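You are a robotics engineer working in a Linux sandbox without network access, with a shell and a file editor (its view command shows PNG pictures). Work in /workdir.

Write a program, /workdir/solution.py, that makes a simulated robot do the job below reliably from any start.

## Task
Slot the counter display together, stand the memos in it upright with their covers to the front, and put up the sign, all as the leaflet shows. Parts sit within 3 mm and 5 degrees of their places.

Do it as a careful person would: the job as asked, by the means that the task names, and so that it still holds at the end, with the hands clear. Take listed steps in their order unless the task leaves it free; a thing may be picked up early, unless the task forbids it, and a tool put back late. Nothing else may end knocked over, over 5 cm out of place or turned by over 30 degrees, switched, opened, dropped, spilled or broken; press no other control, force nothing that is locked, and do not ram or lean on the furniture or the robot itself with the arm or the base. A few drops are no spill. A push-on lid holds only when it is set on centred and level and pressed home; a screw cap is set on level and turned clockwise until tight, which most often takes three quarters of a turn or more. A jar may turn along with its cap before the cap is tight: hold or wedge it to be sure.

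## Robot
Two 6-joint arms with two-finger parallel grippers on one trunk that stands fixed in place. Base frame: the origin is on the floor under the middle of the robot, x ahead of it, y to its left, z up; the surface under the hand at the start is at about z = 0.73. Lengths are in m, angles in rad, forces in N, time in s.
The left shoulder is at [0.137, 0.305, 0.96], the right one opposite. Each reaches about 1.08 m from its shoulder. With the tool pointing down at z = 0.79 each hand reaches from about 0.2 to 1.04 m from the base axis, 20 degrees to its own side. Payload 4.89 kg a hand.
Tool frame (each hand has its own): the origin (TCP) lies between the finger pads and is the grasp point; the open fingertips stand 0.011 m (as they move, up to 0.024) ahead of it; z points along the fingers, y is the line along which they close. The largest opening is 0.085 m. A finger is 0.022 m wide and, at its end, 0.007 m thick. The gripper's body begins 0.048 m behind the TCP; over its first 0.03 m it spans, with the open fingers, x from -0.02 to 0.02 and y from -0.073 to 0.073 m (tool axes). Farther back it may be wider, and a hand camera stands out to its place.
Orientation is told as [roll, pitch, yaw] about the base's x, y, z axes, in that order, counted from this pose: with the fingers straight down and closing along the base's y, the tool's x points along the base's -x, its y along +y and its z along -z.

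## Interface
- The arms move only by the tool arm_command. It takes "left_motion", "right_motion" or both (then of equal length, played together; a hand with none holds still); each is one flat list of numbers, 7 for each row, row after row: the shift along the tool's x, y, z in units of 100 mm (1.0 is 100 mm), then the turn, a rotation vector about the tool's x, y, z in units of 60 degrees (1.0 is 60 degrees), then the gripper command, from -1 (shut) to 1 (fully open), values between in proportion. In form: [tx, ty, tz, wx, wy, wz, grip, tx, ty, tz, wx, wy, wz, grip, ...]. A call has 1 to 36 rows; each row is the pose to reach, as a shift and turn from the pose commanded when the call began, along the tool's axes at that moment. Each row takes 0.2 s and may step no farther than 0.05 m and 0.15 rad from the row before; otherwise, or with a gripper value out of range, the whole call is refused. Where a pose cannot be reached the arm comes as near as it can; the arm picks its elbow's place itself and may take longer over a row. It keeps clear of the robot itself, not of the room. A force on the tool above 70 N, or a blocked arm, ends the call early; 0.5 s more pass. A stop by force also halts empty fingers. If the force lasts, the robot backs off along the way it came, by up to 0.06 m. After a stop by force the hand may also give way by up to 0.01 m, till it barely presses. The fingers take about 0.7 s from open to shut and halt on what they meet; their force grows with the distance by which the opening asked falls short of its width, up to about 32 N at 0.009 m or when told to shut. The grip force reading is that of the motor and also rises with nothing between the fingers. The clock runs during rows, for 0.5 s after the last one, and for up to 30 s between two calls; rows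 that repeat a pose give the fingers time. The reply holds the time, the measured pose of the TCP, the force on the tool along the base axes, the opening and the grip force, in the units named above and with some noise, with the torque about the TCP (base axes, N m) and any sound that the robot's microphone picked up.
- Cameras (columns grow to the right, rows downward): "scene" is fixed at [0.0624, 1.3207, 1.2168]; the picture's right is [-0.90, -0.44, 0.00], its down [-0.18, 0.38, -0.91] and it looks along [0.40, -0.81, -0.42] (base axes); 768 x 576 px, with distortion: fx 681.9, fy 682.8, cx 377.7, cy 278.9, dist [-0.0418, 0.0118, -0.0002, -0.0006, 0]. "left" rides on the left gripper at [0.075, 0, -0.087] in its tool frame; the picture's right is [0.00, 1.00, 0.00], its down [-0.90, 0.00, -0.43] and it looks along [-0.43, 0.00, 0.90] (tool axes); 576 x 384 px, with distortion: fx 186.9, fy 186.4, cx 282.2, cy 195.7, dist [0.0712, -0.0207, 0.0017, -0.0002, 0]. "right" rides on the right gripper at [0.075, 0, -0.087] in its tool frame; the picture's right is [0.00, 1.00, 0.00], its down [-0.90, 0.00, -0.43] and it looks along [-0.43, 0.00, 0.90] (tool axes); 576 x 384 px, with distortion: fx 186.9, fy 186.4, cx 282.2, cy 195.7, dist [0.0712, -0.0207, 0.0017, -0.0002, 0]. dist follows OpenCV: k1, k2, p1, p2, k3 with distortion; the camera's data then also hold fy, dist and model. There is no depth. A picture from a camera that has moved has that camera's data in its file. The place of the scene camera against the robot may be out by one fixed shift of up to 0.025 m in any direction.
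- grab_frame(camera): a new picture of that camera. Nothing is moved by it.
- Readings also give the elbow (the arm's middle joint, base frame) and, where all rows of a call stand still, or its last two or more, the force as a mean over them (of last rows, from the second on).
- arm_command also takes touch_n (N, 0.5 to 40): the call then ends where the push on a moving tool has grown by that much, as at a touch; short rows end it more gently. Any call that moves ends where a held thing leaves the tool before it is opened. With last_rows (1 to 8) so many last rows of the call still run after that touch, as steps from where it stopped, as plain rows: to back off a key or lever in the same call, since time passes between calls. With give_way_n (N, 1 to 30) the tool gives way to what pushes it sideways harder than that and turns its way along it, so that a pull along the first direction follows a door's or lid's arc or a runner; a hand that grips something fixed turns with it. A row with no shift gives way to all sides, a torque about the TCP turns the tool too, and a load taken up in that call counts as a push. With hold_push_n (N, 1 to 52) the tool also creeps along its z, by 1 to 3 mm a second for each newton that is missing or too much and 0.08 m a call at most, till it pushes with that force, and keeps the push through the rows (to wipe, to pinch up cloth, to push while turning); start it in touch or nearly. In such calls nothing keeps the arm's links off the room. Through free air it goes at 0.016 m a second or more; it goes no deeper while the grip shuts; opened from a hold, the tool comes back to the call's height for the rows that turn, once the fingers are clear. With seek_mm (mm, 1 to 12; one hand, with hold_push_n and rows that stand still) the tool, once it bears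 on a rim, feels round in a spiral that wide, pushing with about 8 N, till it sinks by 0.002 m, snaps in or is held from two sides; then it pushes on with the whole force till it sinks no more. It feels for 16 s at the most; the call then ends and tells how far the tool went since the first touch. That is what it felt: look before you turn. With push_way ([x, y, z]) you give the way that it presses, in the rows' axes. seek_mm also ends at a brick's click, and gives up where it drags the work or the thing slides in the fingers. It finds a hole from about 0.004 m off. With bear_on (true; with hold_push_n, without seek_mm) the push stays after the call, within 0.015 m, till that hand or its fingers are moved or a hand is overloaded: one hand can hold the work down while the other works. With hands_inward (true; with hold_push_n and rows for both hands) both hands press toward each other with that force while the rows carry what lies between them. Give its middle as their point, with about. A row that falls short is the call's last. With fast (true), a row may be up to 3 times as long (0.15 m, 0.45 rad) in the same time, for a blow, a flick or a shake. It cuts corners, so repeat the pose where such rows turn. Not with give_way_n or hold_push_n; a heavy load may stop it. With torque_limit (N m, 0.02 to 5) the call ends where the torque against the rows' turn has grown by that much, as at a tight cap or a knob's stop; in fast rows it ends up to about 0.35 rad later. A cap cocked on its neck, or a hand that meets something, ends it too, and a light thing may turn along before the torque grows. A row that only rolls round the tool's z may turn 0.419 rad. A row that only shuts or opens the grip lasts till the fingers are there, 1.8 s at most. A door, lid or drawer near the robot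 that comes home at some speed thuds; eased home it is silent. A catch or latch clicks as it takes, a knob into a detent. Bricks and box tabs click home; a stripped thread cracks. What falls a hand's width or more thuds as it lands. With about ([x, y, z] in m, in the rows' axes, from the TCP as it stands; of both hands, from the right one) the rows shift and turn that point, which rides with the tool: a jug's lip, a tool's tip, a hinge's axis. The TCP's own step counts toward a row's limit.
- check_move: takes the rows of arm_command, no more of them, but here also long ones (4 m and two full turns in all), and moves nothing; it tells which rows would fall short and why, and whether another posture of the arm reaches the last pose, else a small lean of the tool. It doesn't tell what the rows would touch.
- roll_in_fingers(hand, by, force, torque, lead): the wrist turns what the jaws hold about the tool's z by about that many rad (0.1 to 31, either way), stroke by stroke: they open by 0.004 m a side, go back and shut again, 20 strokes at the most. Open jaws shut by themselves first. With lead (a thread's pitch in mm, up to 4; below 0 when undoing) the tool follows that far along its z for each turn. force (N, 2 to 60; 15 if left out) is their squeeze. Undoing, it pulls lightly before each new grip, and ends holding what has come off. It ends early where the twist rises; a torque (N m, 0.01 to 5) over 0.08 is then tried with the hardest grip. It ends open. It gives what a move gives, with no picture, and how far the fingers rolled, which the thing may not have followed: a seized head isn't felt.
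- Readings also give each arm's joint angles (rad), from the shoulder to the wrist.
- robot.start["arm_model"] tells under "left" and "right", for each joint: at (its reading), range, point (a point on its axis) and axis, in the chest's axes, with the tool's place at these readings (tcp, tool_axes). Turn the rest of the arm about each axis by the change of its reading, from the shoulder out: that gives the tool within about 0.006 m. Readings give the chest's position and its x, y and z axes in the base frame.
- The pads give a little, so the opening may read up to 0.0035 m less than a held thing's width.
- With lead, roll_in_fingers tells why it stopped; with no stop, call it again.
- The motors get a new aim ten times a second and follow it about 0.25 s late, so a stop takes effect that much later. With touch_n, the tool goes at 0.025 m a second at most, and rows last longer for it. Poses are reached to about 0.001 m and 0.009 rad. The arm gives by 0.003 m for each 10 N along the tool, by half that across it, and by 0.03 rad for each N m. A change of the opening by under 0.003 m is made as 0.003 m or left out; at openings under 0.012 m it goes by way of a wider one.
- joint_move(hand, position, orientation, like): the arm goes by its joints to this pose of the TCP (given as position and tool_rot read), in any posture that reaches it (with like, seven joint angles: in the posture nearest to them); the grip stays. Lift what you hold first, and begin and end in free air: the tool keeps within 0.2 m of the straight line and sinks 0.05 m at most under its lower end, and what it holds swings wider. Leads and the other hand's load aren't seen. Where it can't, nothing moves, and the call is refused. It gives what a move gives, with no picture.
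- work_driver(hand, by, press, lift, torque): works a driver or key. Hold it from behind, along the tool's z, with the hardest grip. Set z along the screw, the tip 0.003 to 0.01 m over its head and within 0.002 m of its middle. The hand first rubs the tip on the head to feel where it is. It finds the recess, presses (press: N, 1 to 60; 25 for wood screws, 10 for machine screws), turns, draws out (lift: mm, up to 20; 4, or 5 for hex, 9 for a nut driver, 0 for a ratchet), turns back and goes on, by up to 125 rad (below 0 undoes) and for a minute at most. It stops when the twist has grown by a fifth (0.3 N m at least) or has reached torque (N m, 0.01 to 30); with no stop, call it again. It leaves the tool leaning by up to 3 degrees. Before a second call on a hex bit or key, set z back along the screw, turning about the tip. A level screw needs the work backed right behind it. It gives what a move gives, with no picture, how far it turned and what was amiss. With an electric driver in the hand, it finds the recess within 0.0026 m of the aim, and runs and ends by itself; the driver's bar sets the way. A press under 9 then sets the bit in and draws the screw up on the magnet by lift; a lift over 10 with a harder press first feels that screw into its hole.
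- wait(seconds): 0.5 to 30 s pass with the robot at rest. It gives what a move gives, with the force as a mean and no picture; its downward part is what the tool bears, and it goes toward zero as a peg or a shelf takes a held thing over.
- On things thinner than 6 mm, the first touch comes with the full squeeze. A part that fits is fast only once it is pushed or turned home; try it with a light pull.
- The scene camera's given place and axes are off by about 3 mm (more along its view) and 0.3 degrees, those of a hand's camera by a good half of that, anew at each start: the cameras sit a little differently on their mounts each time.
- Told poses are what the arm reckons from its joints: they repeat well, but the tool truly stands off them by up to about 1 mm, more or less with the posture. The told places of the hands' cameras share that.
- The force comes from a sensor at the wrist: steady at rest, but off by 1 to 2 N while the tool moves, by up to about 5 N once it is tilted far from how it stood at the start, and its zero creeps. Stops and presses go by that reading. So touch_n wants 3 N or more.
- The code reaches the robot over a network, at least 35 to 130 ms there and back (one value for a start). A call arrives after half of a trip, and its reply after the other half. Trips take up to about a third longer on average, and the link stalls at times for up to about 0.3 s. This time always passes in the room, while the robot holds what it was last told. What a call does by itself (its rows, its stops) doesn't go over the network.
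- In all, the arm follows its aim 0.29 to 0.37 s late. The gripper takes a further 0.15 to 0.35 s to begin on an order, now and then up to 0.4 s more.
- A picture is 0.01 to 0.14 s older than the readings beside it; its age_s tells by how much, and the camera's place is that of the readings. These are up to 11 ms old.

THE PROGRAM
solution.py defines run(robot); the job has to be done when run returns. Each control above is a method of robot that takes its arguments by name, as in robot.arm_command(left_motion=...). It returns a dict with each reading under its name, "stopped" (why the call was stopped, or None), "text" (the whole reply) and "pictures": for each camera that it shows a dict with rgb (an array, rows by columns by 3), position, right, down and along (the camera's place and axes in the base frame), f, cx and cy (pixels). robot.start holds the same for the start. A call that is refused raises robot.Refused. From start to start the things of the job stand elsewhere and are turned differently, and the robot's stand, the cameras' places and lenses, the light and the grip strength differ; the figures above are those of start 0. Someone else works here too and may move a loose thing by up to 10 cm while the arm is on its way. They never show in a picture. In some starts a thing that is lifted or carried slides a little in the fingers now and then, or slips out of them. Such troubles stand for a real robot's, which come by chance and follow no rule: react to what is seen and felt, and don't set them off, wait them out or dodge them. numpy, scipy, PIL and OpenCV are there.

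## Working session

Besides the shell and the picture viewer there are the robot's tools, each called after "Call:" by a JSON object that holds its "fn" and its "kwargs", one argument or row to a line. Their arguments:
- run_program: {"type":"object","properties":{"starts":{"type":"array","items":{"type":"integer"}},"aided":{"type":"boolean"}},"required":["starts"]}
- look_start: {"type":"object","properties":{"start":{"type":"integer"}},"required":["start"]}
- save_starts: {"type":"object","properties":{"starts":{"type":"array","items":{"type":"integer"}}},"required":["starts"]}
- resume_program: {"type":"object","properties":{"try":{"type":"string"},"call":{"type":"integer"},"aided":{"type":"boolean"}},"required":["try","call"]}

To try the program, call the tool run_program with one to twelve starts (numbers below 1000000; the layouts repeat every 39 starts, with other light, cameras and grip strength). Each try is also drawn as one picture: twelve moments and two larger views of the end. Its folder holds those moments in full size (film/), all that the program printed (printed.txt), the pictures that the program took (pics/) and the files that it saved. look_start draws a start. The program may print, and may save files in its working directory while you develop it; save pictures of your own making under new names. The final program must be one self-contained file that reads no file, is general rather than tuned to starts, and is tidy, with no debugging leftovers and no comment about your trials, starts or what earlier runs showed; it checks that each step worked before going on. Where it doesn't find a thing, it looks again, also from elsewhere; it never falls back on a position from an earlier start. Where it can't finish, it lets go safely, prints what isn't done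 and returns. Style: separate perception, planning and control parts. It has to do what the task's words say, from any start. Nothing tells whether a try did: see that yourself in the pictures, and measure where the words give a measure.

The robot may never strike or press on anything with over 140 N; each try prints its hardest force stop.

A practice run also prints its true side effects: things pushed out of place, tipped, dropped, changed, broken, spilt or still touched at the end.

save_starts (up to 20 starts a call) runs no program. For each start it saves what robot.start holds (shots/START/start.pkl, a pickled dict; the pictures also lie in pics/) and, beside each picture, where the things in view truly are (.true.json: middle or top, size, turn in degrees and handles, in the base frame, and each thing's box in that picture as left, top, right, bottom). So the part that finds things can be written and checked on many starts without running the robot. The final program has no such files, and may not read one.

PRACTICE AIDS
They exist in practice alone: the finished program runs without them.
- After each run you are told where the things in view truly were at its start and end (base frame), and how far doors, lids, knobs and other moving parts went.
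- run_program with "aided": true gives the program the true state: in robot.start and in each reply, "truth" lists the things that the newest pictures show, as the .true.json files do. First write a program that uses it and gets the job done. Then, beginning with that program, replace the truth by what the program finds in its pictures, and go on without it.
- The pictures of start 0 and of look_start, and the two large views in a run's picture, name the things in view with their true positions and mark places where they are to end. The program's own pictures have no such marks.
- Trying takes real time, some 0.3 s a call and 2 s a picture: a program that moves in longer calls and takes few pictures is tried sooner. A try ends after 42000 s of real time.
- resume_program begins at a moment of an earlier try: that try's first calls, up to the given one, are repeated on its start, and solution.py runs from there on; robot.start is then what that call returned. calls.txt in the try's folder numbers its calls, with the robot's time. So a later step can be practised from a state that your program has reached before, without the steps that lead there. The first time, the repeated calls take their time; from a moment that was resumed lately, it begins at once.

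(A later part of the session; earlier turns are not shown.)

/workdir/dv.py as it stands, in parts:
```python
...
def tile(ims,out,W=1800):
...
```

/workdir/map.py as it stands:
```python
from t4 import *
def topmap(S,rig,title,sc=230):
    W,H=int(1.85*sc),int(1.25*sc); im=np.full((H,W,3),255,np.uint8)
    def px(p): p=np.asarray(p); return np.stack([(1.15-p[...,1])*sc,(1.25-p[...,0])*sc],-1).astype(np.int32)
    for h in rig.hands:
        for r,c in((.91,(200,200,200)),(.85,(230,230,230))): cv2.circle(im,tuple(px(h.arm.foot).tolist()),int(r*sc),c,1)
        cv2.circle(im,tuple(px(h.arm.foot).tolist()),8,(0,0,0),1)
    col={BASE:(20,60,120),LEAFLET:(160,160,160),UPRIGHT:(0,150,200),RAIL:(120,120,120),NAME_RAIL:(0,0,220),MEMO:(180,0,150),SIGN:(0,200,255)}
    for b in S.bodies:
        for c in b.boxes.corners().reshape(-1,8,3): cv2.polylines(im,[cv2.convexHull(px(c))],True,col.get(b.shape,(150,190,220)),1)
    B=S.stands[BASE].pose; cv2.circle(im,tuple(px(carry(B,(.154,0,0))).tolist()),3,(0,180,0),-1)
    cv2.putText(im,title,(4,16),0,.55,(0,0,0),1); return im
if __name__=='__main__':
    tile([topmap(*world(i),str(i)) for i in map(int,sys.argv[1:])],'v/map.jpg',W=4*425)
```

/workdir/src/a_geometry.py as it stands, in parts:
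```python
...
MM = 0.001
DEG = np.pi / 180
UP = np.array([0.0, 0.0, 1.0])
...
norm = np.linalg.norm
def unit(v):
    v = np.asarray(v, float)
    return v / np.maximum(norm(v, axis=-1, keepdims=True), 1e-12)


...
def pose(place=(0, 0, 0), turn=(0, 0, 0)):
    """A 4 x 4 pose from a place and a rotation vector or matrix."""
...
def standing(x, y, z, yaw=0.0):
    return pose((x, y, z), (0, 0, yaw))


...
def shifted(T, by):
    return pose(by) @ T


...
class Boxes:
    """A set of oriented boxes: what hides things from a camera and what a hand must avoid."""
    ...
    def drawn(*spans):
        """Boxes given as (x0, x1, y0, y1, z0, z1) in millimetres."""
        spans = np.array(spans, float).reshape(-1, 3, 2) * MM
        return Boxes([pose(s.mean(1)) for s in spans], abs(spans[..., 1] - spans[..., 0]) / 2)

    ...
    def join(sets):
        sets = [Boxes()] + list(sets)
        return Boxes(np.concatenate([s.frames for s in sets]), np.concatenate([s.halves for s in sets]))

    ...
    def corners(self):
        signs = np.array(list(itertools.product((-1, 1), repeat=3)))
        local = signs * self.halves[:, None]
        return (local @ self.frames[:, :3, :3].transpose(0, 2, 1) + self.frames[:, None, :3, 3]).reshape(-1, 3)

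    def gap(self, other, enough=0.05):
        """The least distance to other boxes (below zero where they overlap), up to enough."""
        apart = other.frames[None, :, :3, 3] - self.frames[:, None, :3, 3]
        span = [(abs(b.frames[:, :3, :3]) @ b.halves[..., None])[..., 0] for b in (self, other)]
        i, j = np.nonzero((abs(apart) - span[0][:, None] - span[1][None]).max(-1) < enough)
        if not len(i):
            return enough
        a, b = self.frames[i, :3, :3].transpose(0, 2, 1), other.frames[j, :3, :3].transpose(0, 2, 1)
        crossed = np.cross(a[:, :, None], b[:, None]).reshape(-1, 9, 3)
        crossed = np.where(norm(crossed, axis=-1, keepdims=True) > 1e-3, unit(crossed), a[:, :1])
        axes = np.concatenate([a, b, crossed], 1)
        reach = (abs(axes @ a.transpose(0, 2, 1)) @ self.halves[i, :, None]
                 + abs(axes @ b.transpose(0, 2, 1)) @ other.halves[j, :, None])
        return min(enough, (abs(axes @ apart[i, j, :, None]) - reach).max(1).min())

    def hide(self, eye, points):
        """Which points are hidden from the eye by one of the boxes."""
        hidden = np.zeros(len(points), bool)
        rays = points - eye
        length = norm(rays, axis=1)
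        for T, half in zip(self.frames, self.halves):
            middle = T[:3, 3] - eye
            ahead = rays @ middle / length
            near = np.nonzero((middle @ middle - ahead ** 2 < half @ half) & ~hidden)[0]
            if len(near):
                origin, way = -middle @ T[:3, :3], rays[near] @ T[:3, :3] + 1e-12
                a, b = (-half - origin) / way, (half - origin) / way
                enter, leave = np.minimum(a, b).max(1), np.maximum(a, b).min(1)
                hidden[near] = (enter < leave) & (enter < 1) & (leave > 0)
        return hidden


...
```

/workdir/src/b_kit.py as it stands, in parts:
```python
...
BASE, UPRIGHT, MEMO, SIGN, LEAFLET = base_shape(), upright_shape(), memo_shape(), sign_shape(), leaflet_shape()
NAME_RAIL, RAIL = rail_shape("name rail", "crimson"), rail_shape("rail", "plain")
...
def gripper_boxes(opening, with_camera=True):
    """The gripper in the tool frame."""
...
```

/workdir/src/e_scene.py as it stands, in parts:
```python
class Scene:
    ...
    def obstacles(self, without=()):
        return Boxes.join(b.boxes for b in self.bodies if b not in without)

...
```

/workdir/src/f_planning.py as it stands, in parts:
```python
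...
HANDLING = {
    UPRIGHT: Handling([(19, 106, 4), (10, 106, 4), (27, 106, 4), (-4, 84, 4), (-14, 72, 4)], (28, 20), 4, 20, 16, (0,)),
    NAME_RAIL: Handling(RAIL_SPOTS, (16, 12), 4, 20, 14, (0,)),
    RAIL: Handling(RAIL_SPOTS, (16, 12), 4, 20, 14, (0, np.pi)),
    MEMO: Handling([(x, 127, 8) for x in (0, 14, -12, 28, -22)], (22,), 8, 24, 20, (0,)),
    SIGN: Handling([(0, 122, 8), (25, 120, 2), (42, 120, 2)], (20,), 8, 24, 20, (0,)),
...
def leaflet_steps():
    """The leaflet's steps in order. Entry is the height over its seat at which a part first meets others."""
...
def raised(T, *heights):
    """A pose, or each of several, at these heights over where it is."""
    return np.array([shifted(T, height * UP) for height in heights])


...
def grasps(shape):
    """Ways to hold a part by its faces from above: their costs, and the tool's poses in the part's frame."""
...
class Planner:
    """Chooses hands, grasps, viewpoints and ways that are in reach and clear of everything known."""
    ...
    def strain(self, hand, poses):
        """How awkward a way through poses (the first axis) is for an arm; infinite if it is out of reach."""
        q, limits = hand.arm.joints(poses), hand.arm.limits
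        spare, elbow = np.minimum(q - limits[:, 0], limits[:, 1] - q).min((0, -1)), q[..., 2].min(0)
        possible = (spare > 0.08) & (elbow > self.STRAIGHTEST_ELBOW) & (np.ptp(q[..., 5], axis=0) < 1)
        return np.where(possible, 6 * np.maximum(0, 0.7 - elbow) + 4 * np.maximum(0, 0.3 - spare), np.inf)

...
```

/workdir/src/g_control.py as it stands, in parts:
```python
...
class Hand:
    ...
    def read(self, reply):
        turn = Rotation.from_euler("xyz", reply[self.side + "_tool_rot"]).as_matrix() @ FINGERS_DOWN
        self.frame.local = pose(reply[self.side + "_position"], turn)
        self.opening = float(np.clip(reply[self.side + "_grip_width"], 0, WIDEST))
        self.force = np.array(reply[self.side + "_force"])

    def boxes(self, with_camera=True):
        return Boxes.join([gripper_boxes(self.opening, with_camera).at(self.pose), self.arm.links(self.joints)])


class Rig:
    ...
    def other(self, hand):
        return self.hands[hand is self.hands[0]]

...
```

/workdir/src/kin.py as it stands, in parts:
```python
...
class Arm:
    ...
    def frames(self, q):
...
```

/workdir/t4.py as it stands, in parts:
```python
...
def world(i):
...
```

View /workdir/v/map.jpg

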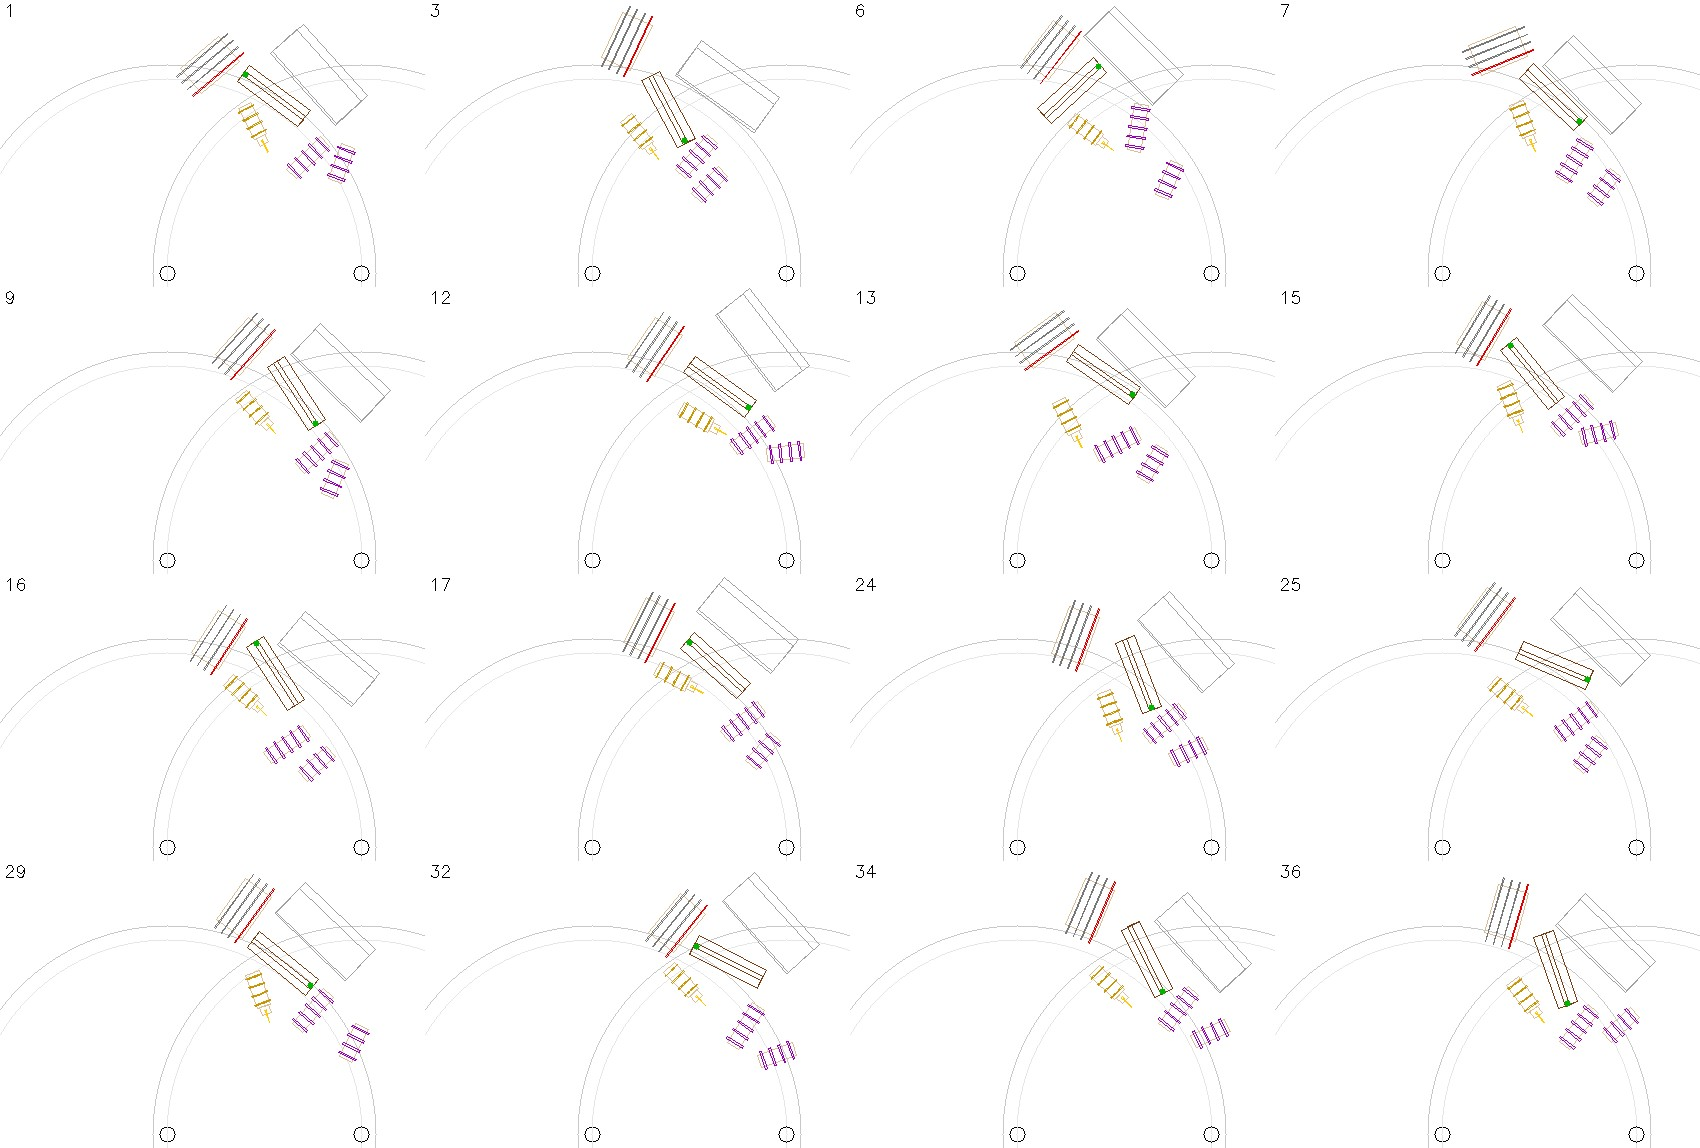

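```bash
cd /workdir && grep -v -e 'track' -e settle -e '] place ' runs/010_start10/notes.txt | sed -n 36,140p | cut -c1-230; ls runs; cat runs/008_start1/printed.txt | head -5; ls -la --time-style=full-iso runs/008_start*/log.pkl
```

```text
[40] == upright 1 left [ 19.     0.   101.85   0.   180.     0.  ] 0.00
[44] lean [ 0.45 -0.11  0.    1.32  0.02 -0.11]
[47] gripped 4.00 [-0.1  0.8 -0.8]
[48] lifted None 4.00 [ 0.7 -0.1 -0.3]
[51] held 0.30 0.76 95 0.79 149 [-0.2   0.08  0.27  0.03 -0.3  -0.07] [0.5  0.14 0.24 0.11 0.26 0.14] 4.00
[53] held 0.80 0.84 93 0.00 0 [ 0.13 -0.    0.77  0.09 -0.4  -0.05] [0.66 0.14 0.51 0.12 0.41 0.17] 4.00
[56] entered 0 0 False [-0.16  0.45 63.02  0.2  -0.11 -0.18] [-0.9 -0.4  3. ]
[66] profile 55.9:3 47.6:4 40.1:4 31.9:4 23.6:4 15.6:5 8.0:3 6.6:9 6.5:14 5.7:19 [ 0.29  1.06  5.72  0.2  -0.11 -0.18] [-4.3 -2.4 19.3]
[72] entered 0 2 False [ 0.75  0.82 63.3   0.09 -0.17 -0.12] [-0.2 -1.4  2.2]
[83] profile 55.4:4 47.9:5 40.2:4 31.6:3 24.4:4 15.9:4 7.7:4 6.1:7 4.7:11 4.4:16 2.4:19 [ 2.02  0.87  2.42 -0.03 -0.11 -0.17] [-1.6 -5.  19. ]
[87] placed [-1.13 -0.24  0.24 -0.27 -0.09  0.3 ] 0.72 134 0.49 125
[89] pressed True [ -2.59   1.49 -29.95  -0.57   0.4    0.13] [ 2.  -0.5  1.8]
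[90] == upright 2 left [ 19.     0.   101.85   0.   180.     0.  ] 0.00
[94] lean [ 0.28 -0.19  0.01 -0.24  0.02 -0.07]
[97] gripped 4.00 [ 0.3  0.6 -0.2]
[98] lifted None 4.00 [ 0.2 -0.3 -1.3]
[101] held 0.73 0.75 99 0.82 155 [ 1.22  0.01 -0.31  0.1  -0.07 -0.08] [0.56 0.14 0.23 0.11 0.24 0.15] 4.00
[103] held 0.83 0.85 100 0.00 0 [ 0.98  0.01 -0.21  0.05 -0.04 -0.04] [0.68 0.14 0.52 0.12 0.42 0.17] 4.00
[106] entered 0 0 False [ 0.05 -0.02 63.17 -0.06 -0.27 -0.04] [ 0.3 -0.1  2.9]
[119] profile 55.8:4 48.1:4 39.9:4 31.8:4 23.7:4 16.4:4 7.8:4 5.4:4 1.6:4 0.4:7 0.3:14 -4.0:11 -4.2:19 [-0.21  0.65 -4.21  0.16 -0.22 -0.04] [-2.   1.5 19. ]
[123] placed [-0.17  0.21 -0.03  0.11 -0.04 -0.13] 0.78 134 0.73 121
[125] pressed True [  1.15   0.64 -27.35   0.23   0.11  -0.06] [-0.5 -0.2  2.3]
[126] == upright 3 left [ 19.     0.   101.85 180.    -0.     0.  ] 0.00
[130] lean [-0.02  0.64  0.01  0.02 -0.   -0.47]
[133] gripped 4.00 [-0.2 -0.6  0. ]
[134] lifted None 4.00 [-0.6 -0.3 -0.6]
[137] held 0.41 0.89 81 0.93 155 [ 1.31  0.03  1.06 -0.09 -0.15  0.01] [0.59 0.14 0.19 0.09 0.2  0.15] 4.00
[139] held 0.87 0.90 81 0.00 0 [ 2.17  0.02  2.84 -0.01  0.01  0.02] [0.85 0.14 0.87 0.1  0.38 0.19] 4.00
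[142] entered 0 0 False [ 0.34  0.45 63.37  0.22 -0.04 -0.12] [-0.5 -0.9  3.5]
[156] profile 55.8:5 47.7:5 39.8:4 31.8:3 23.7:4 16.0:4 7.8:4 4.1:4 1.8:5 1.8:13 -0.0:16 -2.7:16 -5.3:17 -7.5:19 [ 0.72  0.38 -7.54  0.22 -0.1  -0.12] [-1.2 -0.6 19.3]
[160] placed [-0.18 -0.02  0.33 -0.02 -0.07 -0.01] 0.82 76 0.76 115
[162] pressed True [-1.68 -0.37 -5.65 -0.    0.17  0.14] [-0.2 -2.  -0.9]
[163] == upright 4 left [ 27.     0.   101.85 180.    -0.     0.  ] 0.00
[167] lean [-0.36  0.66  0.02  0.14 -0.03  0.26]
[170] gripped 4.00 [-0.3  0.  -0.6]
[171] lifted None 4.00 [-0.3 -0.2 -0.6]
[174] held 0.74 0.88 55 0.84 174 [ 0.64  0.02 -1.79  0.14 -0.43  0.02] [0.6  0.14 0.2  0.13 0.2  0.16] 4.00
[176] held 0.85 0.89 55 0.00 0 [ 1.1  -0.02 -0.7   0.1  -0.44 -0.02] [0.88 0.14 0.93 0.15 0.4  0.19] 4.00
[180] entered 0 0 False [-0.45  0.25 63.69  0.33  0.08 -0.05] [ 1.  -0.2  2. ]
[192] profile 55.7:3 48.0:4 40.0:4 31.9:3 24.3:4 15.8:4 8.3:5 5.9:6 4.0:10 2.6:13 -0.2:16 -1.4:19 [ 1.47  0.77 -1.41  0.22 -0.15  0.07] [-0.2 -3.3 19. ]
[196] placed [-0.06 -0.2   0.71 -0.06  0.09  0.25] 0.75 76 0.49 139
[198] pressed True [ -0.03  -1.01 -29.15   0.4   -0.69   0.02] [ 0.3 -1.3  2.1]
[199] == name rail left [  0.     0.    47.85   0.   180.     0.  ] 2.00
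[203] lean [-0.16 -0.36  0.01 -0.85  0.   -0.04]
[206] gripped 4.00 [-0.5  0.1 -0.1]
[207] lifted None 4.00 [-0.2 -0.7 -0.8]
[210] held 0.17 0.74 48 0.80 229 [ 1.84  0.03  2.65 -0.1  -0.04 -0.21] [0.52 0.14 0.18 0.17 0.07 0.08] 4.00
[212] held 0.64 0.91 46 0.00 0 [ 1.39 -0.01  4.28 -0.08  1.92 -0.06] [1.5  0.14 1.3  0.18 1.12 0.1 ] 4.00
[222] entered 0 0 False [-0.49 -1.68 33.57 -0.25  0.6   0.03] [-1.2  1.2  0.7]
[226] profile 25.5:2 19.4:6 16.0:17 12.5:30 [-1.34 -0.91 12.46 -0.19  1.    0.09] [-4.9  1.7 29.9]
[231] entered 0 2 True [-0.92  1.51 37.6   0.55  0.2  -0.29] [-0.9 -0.7 -3.4]
[237] entered 0 -2 False [ 0.01 -2.72 33.72 -0.42 -0.26  0.02] [1.6 0.9 1.5]
[244] profile 25.7:4 19.0:6 12.6:10 10.2:12 8.3:16 6.5:18 2.9:17 [ 0.1  -3.31  2.91  0.32 -0.09 -0.07] [-5.5  1.4 17. ]
[248] placed [ 0.51  1.47  1.77 -0.4   0.04  0.01] 0.53 94 0.69 205
[250] pressed True [  2.63  -1.97 -16.65   0.4   -2.29  -0.09] [-0.9 -0.1 -0.2]
[251] == rail 1 left [  0.     0.    47.85   0.   180.     0.  ] 2.00
[255] lean [-0.17 -0.69  0.01 -0.04  0.   -0.03]
[258] gripped 4.00 [ 0.3 -1.8 -0.5]
[259] lifted None 4.00 [ 0.3 -0.3 -0.2]
[261] lost base 0.42 645
[262] held 0.39 0.74 48 0.80 237 [-0.19  0.01 -0.29 -0.12  0.15 -0.14] [0.53 0.14 0.18 0.17 0.07 0.08] 4.00
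[264] held 0.78 0.89 46 0.00 0 [-0.36  0.    1.91 -0.11  2.95 -0.06] [1.5  0.14 1.3  0.18 1.13 0.1 ] 4.00
[266] entered 0 0 True [-0.49  0.62 48.6   0.    0.32 -0.09] [ 1.2  0.1 -0.3]
[277] entered 0 2 True [-2.71  2.46 45.31  0.35  0.03  0.21] [-0.5  0.  -2.7]
[282] entered 0 -2 False [ 0.01 -2.4  32.3  -0.11  0.15  0.02] [1.4 0.  1.5]
[288] profile 24.4:2 18.9:6 11.9:10 7.5:6 6.8:11 5.8:18 [ 1.05 -2.42  5.82 -0.11 -0.26  0.42] [-3.4 -2.7 18.1]
[292] entered 2 0 True [ 1.71  0.54 36.93  0.4  -0.37  0.16] [ 0.4  0.4 -0.9]
[296] entered -2 0 False [-1.47 -0.32 33.04  0.06 -0.77  0.26] [-0.1  0.3  1.7]
[303] profile 25.5:3 18.1:5 11.2:8 11.0:14 6.5:10 6.1:17 3.0:18 [-2.64  0.21  3.01  0.06 -0.14  0.2 ] [-1.8 -1.4 18.2]
[307] placed [-0.16 -0.12 -0.26 -0.01  0.01 -0.11] 0.57 100 0.16 169
[309] pressed True [  4.44  -0.09 -32.45  -0.29  -2.98  -0.26] [ 0.2 -0.2 -0.1]
[310] == rail 2 left [  0.     0.    47.85   0.   180.     0.  ] 0.00
[314] lean [-0.29  0.37  0.01  1.19  0.   -0.07]
[317] gripped 4.00 [ 0.  -0.7 -0.1]
[318] lifted None 4.00 [-0.2 -0.3 -1. ]
[321] held 0.75 0.75 48 0.76 238 [ 0.44 -0.05  0.8  -0.07 -0.19 -0.21] [0.56 0.14 0.18 0.17 0.07 0.08] 4.00
[323] held 0.60 0.90 46 0.00 0 [-0.64 -0.02  3.48 -0.12  2.25  0.03] [1.5  0.14 1.3  0.18 1.12 0.1 ] 4.00
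[325] entered 0 0 False [ 0.39 -0.35 31.44 -0.   -0.04 -0.03] [-0.1 -0.5  1. ]
[332] profile 24.1:2 15.7:2 8.2:1 5.9:4 3.7:5 2.4:11 2.3:19 [ 0.18  0.04  2.34  0.05 -0.04 -0.09] [-2.6 -1.3 19.1]
[336] placed [ 0.15  0.22  0.29  0.43  0.02 -0.09] 0.85 98 0.68 217
[338] pressed True [  0.75   0.39 -15.85  -0.17  -2.01   0.06] [ 0.4 -0.2  1. ]
[339] == rail 3 left [  0.     0.    47.85   0.   180.     0.  ] 12.00
[343] lean [-0.27  0.07  0.01  0.07  0.    0.06]
[346] gripped 4.00 [ 0.2 -0.8 -0.2]
[347] lifted None 4.00 [ 0.7  0.1 -0.2]
[350] held 0.70 0.80 48 0.81 239 [ 1.14  0.02  1.9  -0.15 -0.22 -0.13] [0.55 0.14 0.18 0.17 0.07 0.08] 4.00
[352] held 0.79 0.89 46 0.00 0 [-0.42 -0.    3.96 -0.14  1.79 -0.04] [1.49 0.14 1.3  0.18 1.13 0.1 ] 4.00
[354] entered 0 0 False [ 0.57  0.22 32.13 -0.02 -0.51 -0.09] [ 0.1 -0.3  1.8]
[358] profile 24.7:3 15.3:1 13.0:1 11.8:1 [ 0.62  0.2  11.82 -0.02 -0.1  -0.09] [-0.2 -1.   1.4]
[362] placed [ 0.3  -0.21  0.78  0.93 -0.16 -0.07] 0.64 110 0.48 158
[364] pressed True [  0.7   -0.17 -15.85   0.17  -1.6    0.06] [-0.8 -0.4  3.4]
[365] == orange memo of row 1 left [  0.     0.   128.96   0.   180.     0.  ] 0.00
[367] lean [ 0.75  1.1   0.01  0.43 -0.01 -0.07]
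[370] gripped 8.00 [ 0.8 -0.3  0.1]
[371] lifted None 8.00 [ 0.1 -0.6 -2.2]
[374] held 0.56 0.84 55 0.93 101 [-2.    0.01 -1.05 -0.12  0.66 -0.11] [0.58 0.15 0.26 0.13 0.15 0.15] 8.00
[376] held 0.73 0.87 60 0.00 0 [-0.62  0.05 -2.21  0.11  0.15 -0.12] [1.22 0.15 0.65 0.11 0.44 0.19] 8.00
[379] entered 0 0 False [-0.61  0.35 63.44 -0.   -0.08  0.07] [ 0.1  0.2 -1.6]
[392] profile 55.2:-1 47.0:0 39.2:0 31.1:-1 23.1:-1 15.1:-0 7.4:1 4.0:-0 1.0:-0 -0.9:2 -1.0:9 -1.1:15 -1.2:22 [-0.95  0.88 -1.16 -0.    0.03  0.07] [-3.9 -3.5 22.5]
[396] placed [-1.01  1.62  0.16  0.58 -0.06  0.07] 0.95 54 0.87 73
[396] == teal memo of row 1 left [  0.     0.   128.96 180.    -0.     0.  ] 0.00
[398] lean [-0.17  0.52  0.01  0.   -0.03 -0.03]
[401] gripped 8.00 [-0.2 -0.2  0.4]
[402] lifted None 8.00 [ 0.5  1.  -1.8]
[405] held 0.80 0.87 92 0.95 101 [-0.97 -0.02 -0.37 -0.01  0.15 -0.13] [0.54 0.14 0.21 0.08 0.15 0.13] 8.00
003_start10
004_start10
005_start10
006_start10
007_start10
007_start13
008_start1
008_start12
008_start2
008_start23
008_start25
008_start31
008_start6
008_start8
009_start10
010_start10
011_start27
-rw-r--r-- 1 agent agent 29616 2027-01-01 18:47:40.427682787 +0000 runs/008_start1/log.pkl
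-rw-r--r-- 1 agent agent 29491 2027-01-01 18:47:45.047403071 +0000 runs/008_start12/log.pkl
-rw-r--r-- 1 agent agent 31557 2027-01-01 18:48:12.336729270 +0000 runs/008_start2/log.pkl
-rw-r--r-- 1 agent agent 31039 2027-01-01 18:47:45.667810325 +0000 runs/008_start23/log.pkl
-rw-r--r-- 1 agent agent 29557 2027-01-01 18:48:06.857276461 +0000 runs/008_start25/log.pkl
-rw-r--r-- 1 agent agent 31573 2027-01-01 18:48:10.968265311 +0000 runs/008_start31/log.pkl
-rw-r--r-- 1 agent agent 29664 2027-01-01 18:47:45.066071224 +0000 runs/008_start6/log.pkl
-rw-r--r-- 1 agent agent 30961 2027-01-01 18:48:09.830125571 +0000 runs/008_start8/log.pkl
```

```bash
cd /workdir && cp -r src src_v1 && python3 - <<'E'
import re
p='src/a_geometry.py'; s=open(p).read()
old=s[s.index('    def gap(self, other, enough=0.05):'):s.index('    def hide(self, eye, points):')]
new='''    def gaps(self, other, enough=0.05):
        """Each box's least distance to other boxes (below zero where they overlap), up to enough."""
        span, other_span = ((abs(b.frames[:, :3, :3]) @ b.halves[..., None])[..., 0] for b in (self, other))
        near = np.ones((len(span), len(other_span)), bool)
        for k in range(3):
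            near &= abs(other.frames[:, k, 3] - self.frames[:, k, 3, None]) < span[:, k, None] + other_span[:, k] + enough
        i, j = np.nonzero(near)
        a, b = self.frames[i, :3, :3].transpose(0, 2, 1), other.frames[j, :3, :3].transpose(0, 2, 1)
        crossed = np.cross(a[:, :, None], b[:, None]).reshape(-1, 9, 3)
        crossed = np.where(norm(crossed, axis=-1, keepdims=True) > 1e-3, unit(crossed), a[:, :1])
        axes = np.concatenate([a, b, crossed], 1)
        reach = (abs(axes @ a.transpose(0, 2, 1)) @ self.halves[i, :, None]
                 + abs(axes @ b.transpose(0, 2, 1)) @ other.halves[j, :, None])
        apart = other.frames[j, :3, 3:] - self.frames[i, :3, 3:]
        least = np.full(len(span), float(enough))
        np.minimum.at(least, i, (abs(axes @ apart) - reach).max(1)[:, 0])
        return least

    def gap(self, other, enough=0.05):
        return self.gaps(other, enough).min(initial=enough)

    def gaps_at(self, poses, other, enough=0.05):
        """The gap to other boxes with these boxes at each of several poses."""
        return self.at(poses).gaps(other, enough).reshape(-1, len(self.frames)).min(1)

'''
s=s.replace(old,new); open(p,'w').write(s)
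E
cat > t6.py <<'E'
"""which base moves make every step reachable?"""
from t4 import *
HAND=8
SPOTS=[(x,40,4) for x in (0,22,-22,66,-66,88,-88,110,-110)]
for sh in (RAIL,NAME_RAIL): HANDLING[sh]=HANDLING[sh]._replace(spots=SPOTS)
steps=leaflet_steps(); disp=BASE.boxes; SG=[]
t=time.time()
for st in steps:
    c,h=grasps(st.shape); how=HANDLING[st.shape]; f=gripper_boxes(how.release*MM); ok=np.ones(len(c),bool); early=np.full(len(c),np.inf)
    for z in (st.entry/MM,30,20,12,10,8,6,4,2,0):
        ok[ok]=f.gaps_at(shifted(st.seat@h[ok],z*MM*UP),disp,0.002)>0.0012; early[ok]=z
    k=early<=(12 if st.shape in (RAIL,NAME_RAIL) else 0); SG.append((c[k]+early[k]/6,h[k])); disp=Boxes.join([disp,st.shape.boxes.at(st.seat)])
print(time.time()-t,[len(c) for c,h in SG])
KEY=[0,3,4,5,6,7,8,10,14,16,17]
for i in map(int,sys.argv[1:]):
    t=time.time(); S,rig=world(i); P=Planner(S,rig.hands); base=S.stands[BASE]; others=S.obstacles([base])
    hull=cv2.convexHull(np.concatenate([b.boxes.corners()[:,:2] for b in S.stands.values()]).astype(np.float32))
    moves=np.array([(x,y,a) for x in np.arange(-.16,.161,.02) for y in np.arange(-.16,.161,.02) for a in np.arange(-60,61,10)*DEG])
    def at(f,m): return np.array([base.pose@standing(x*f,y*f,0,a*f) for x,y,a in m])
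    foot=Boxes.drawn((-164,164,-44.3,44.3,0,72)); g0=foot.at(base.pose).gap(others)
    for f in (1,.5,.25,.75): moves=moves[foot.gaps_at(at(f,moves),others,.03)>min(g0-1e-4,.02 if f==1 else .008)]
    C=at(1,moves); ins=np.array([all(cv2.pointPolygonTest(hull,tuple(map(float,p[:2])),True)>-.002 for p in foot.at(T).corners()[::2]) for T in C]); C=C[ins]; moves=moves[ins]
    left=list(S.bodies); tab=[]
    for k,st in enumerate(steps):
        part=next(b for b in left if b.shape is st.shape and b.colour==st.colour); left.remove(part)
        if k not in KEY: continue
        c,h=SG[k]; best=np.full(len(C),30.)
        for hand in rig.hands:
            take=np.min([P.strain(hand,raised(part.pose@standing(0,0,0,tu)@h,0,.04)) for tu in HANDLING[st.shape].turns],0)
            sub=np.argsort(c+np.minimum(take,HAND)); sub=np.r_[sub[:60],sub[60::5]]
            best=np.minimum(best,(c[sub]+np.minimum(take[sub],HAND)+P.strain(hand,raised(C[:,None]@st.seat@h[sub],0,st.entry+.012))).min(1))
        tab.append(best)
    tab=np.array(tab).T; size=np.hypot(moves[:,0],moves[:,1])/.05+abs(moves[:,2])/(30*DEG); z=np.argmin(size); b=np.argmin((tab**2).sum(1)**.5+1.0*size)
    print(i,len(C),'%.0fs'%(time.time()-t),tab[z].round().astype(int),'->',(moves[b]/[MM,MM,DEG]).round().astype(int),tab[b].round().astype(int))
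E
python3 t6.py 1 3 5 6 7 9 12 13 14 15 16 17 18 19 21 24 25 29 32 33 34 35 36 37
```

```text
0.8438289165496826 [418, 418, 418, 418, 384, 604, 900, 504, 250, 243, 240, 250, 243, 240, 250, 243, 240, 86]
1 50 0s [ 0  1  9  4  3  6  0  3  0  2 30] -> [  0   0 -10] [ 0  2  5  4  2  6  0  3  0  2 30]
3 80 1s [1 0 5 5 5 8 0 0 1 0 0] -> [0 0 0] [1 0 5 5 5 8 0 0 1 0 0]
5 171 1s [0 0 1 2 3 7 0 0 0 0 0] -> [0 0 0] [0 0 1 2 3 7 0 0 0 0 0]
6 6 0s [ 0  6  3  4  4  7  0  1  0  2 30] -> [  0 -40 -40] [0 1 3 4 4 7 0 0 0 2 1]
7 20 0s [ 3  0  6  6  8 10  2  0  3  0  0] -> [ 20 -40   0] [ 2  0  4  6  8 10  1  0  2  0  0]
9 74 1s [4 0 8 4 5 9 0 0 1 0 0] -> [ 20 -60   0] [2 0 3 4 4 7 0 0 0 0 0]
12 233 1s [ 3  0  6  8  8 10  1  0  2  0  0] -> [  0 -20  30] [1 0 3 3 3 7 0 0 1 0 0]
13 199 1s [ 2  0  3  4  5 11  3  0  5  1  0] -> [ 20 -60   0] [1 0 3 4 4 9 0 0 2 0 0]
14 33 0s [ 4  0  5  4  5 10  1  0  2  0  0] -> [  0 -40   0] [2 0 3 3 4 8 1 0 1 0 0]
15 99 1s [ 0  3  5  5  5  8  0  5  0  6 30] -> [  0 -20  40] [ 3  1 13  7  5  8  2  8  1  6  2]
16 101 1s [ 0  3  3  3  2  5  0  2  0  3 30] -> [-20  40  20] [0 0 2 2 2 5 0 2 0 0 1]
17 107 1s [ 4 11  8  8  8 10  0  2  0  2 30] -> [-80 -20  20] [5 0 8 8 8 9 0 1 0 0 2]
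18 111 1s [0 0 2 2 3 7 0 0 1 0 0] -> [ 0  0 10] [0 0 2 2 2 6 0 0 1 0 0]
19 48 0s [1 0 5 5 4 7 1 0 1 0 0] -> [0 0 0] [1 0 5 5 4 7 1 0 1 0 0]
21 12 0s [0 0 3 3 4 8 0 0 0 0 0] -> [0 0 0] [0 0 3 3 4 8 0 0 0 0 0]
24 165 1s [6 0 8 3 3 6 1 0 2 0 0] -> [ 20 -60  10] [2 0 3 3 2 5 1 0 1 0 0]
25 340 2s [ 2  0  6  8  9 11  3  0  3  0  0] -> [  0 -40  20] [0 0 5 5 5 9 0 0 2 0 0]
29 24 0s [ 2  0  7  6  8 10  1  0  2  0  0] -> [  0 -20 -10] [2 0 7 5 5 9 1 0 2 0 0]
32 183 1s [ 1  1  8  8  8 10  0  1  0  0  5] -> [ 20  80 -20] [0 1 4 4 3 7 0 0 0 0 3]
33 12 0s [0 0 0 2 2 6 0 1 0 1 0] -> [0 0 0] [0 0 0 2 2 6 0 1 0 1 0]
34 190 1s [ 6  0  8  5  6 10  1  0  2  0  0] -> [ 40 -80  10] [2 0 7 5 5 8 0 0 1 0 0]
35 20 0s [0 0 0 0 0 3 0 0 0 0 0] -> [0 0 0] [0 0 0 0 0 3 0 0 0 0 0]
36 77 1s [4 0 8 4 4 6 1 0 1 0 0] -> [ 20 -20  20] [1 0 4 4 4 6 1 0 1 0 0]
37 44 0s [0 0 1 2 3 8 0 0 0 0 0] -> [0 0 0] [0 0 1 2 3 8 0 0 0 0 0]
```

```bash
cd /workdir && python3 - <<'E'
from map import *
tile([topmap(*world(i),str(i),sc=460)[:430,250:] for i in (1,15,17)],'v/map.jpg',W=3*601)
im=[cv2.imread(f'shots/{i}/pics/000_scene.png') for i in (1,15)]
a=cv2.imread('v/map.jpg'); b=np.hstack(im); b=cv2.copyMakeBorder(b,0,0,0,a.shape[1]-b.shape[1],0); cv2.imwrite('v/map.jpg',np.vstack([a,b]))
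E
```

```text
(no output)
```

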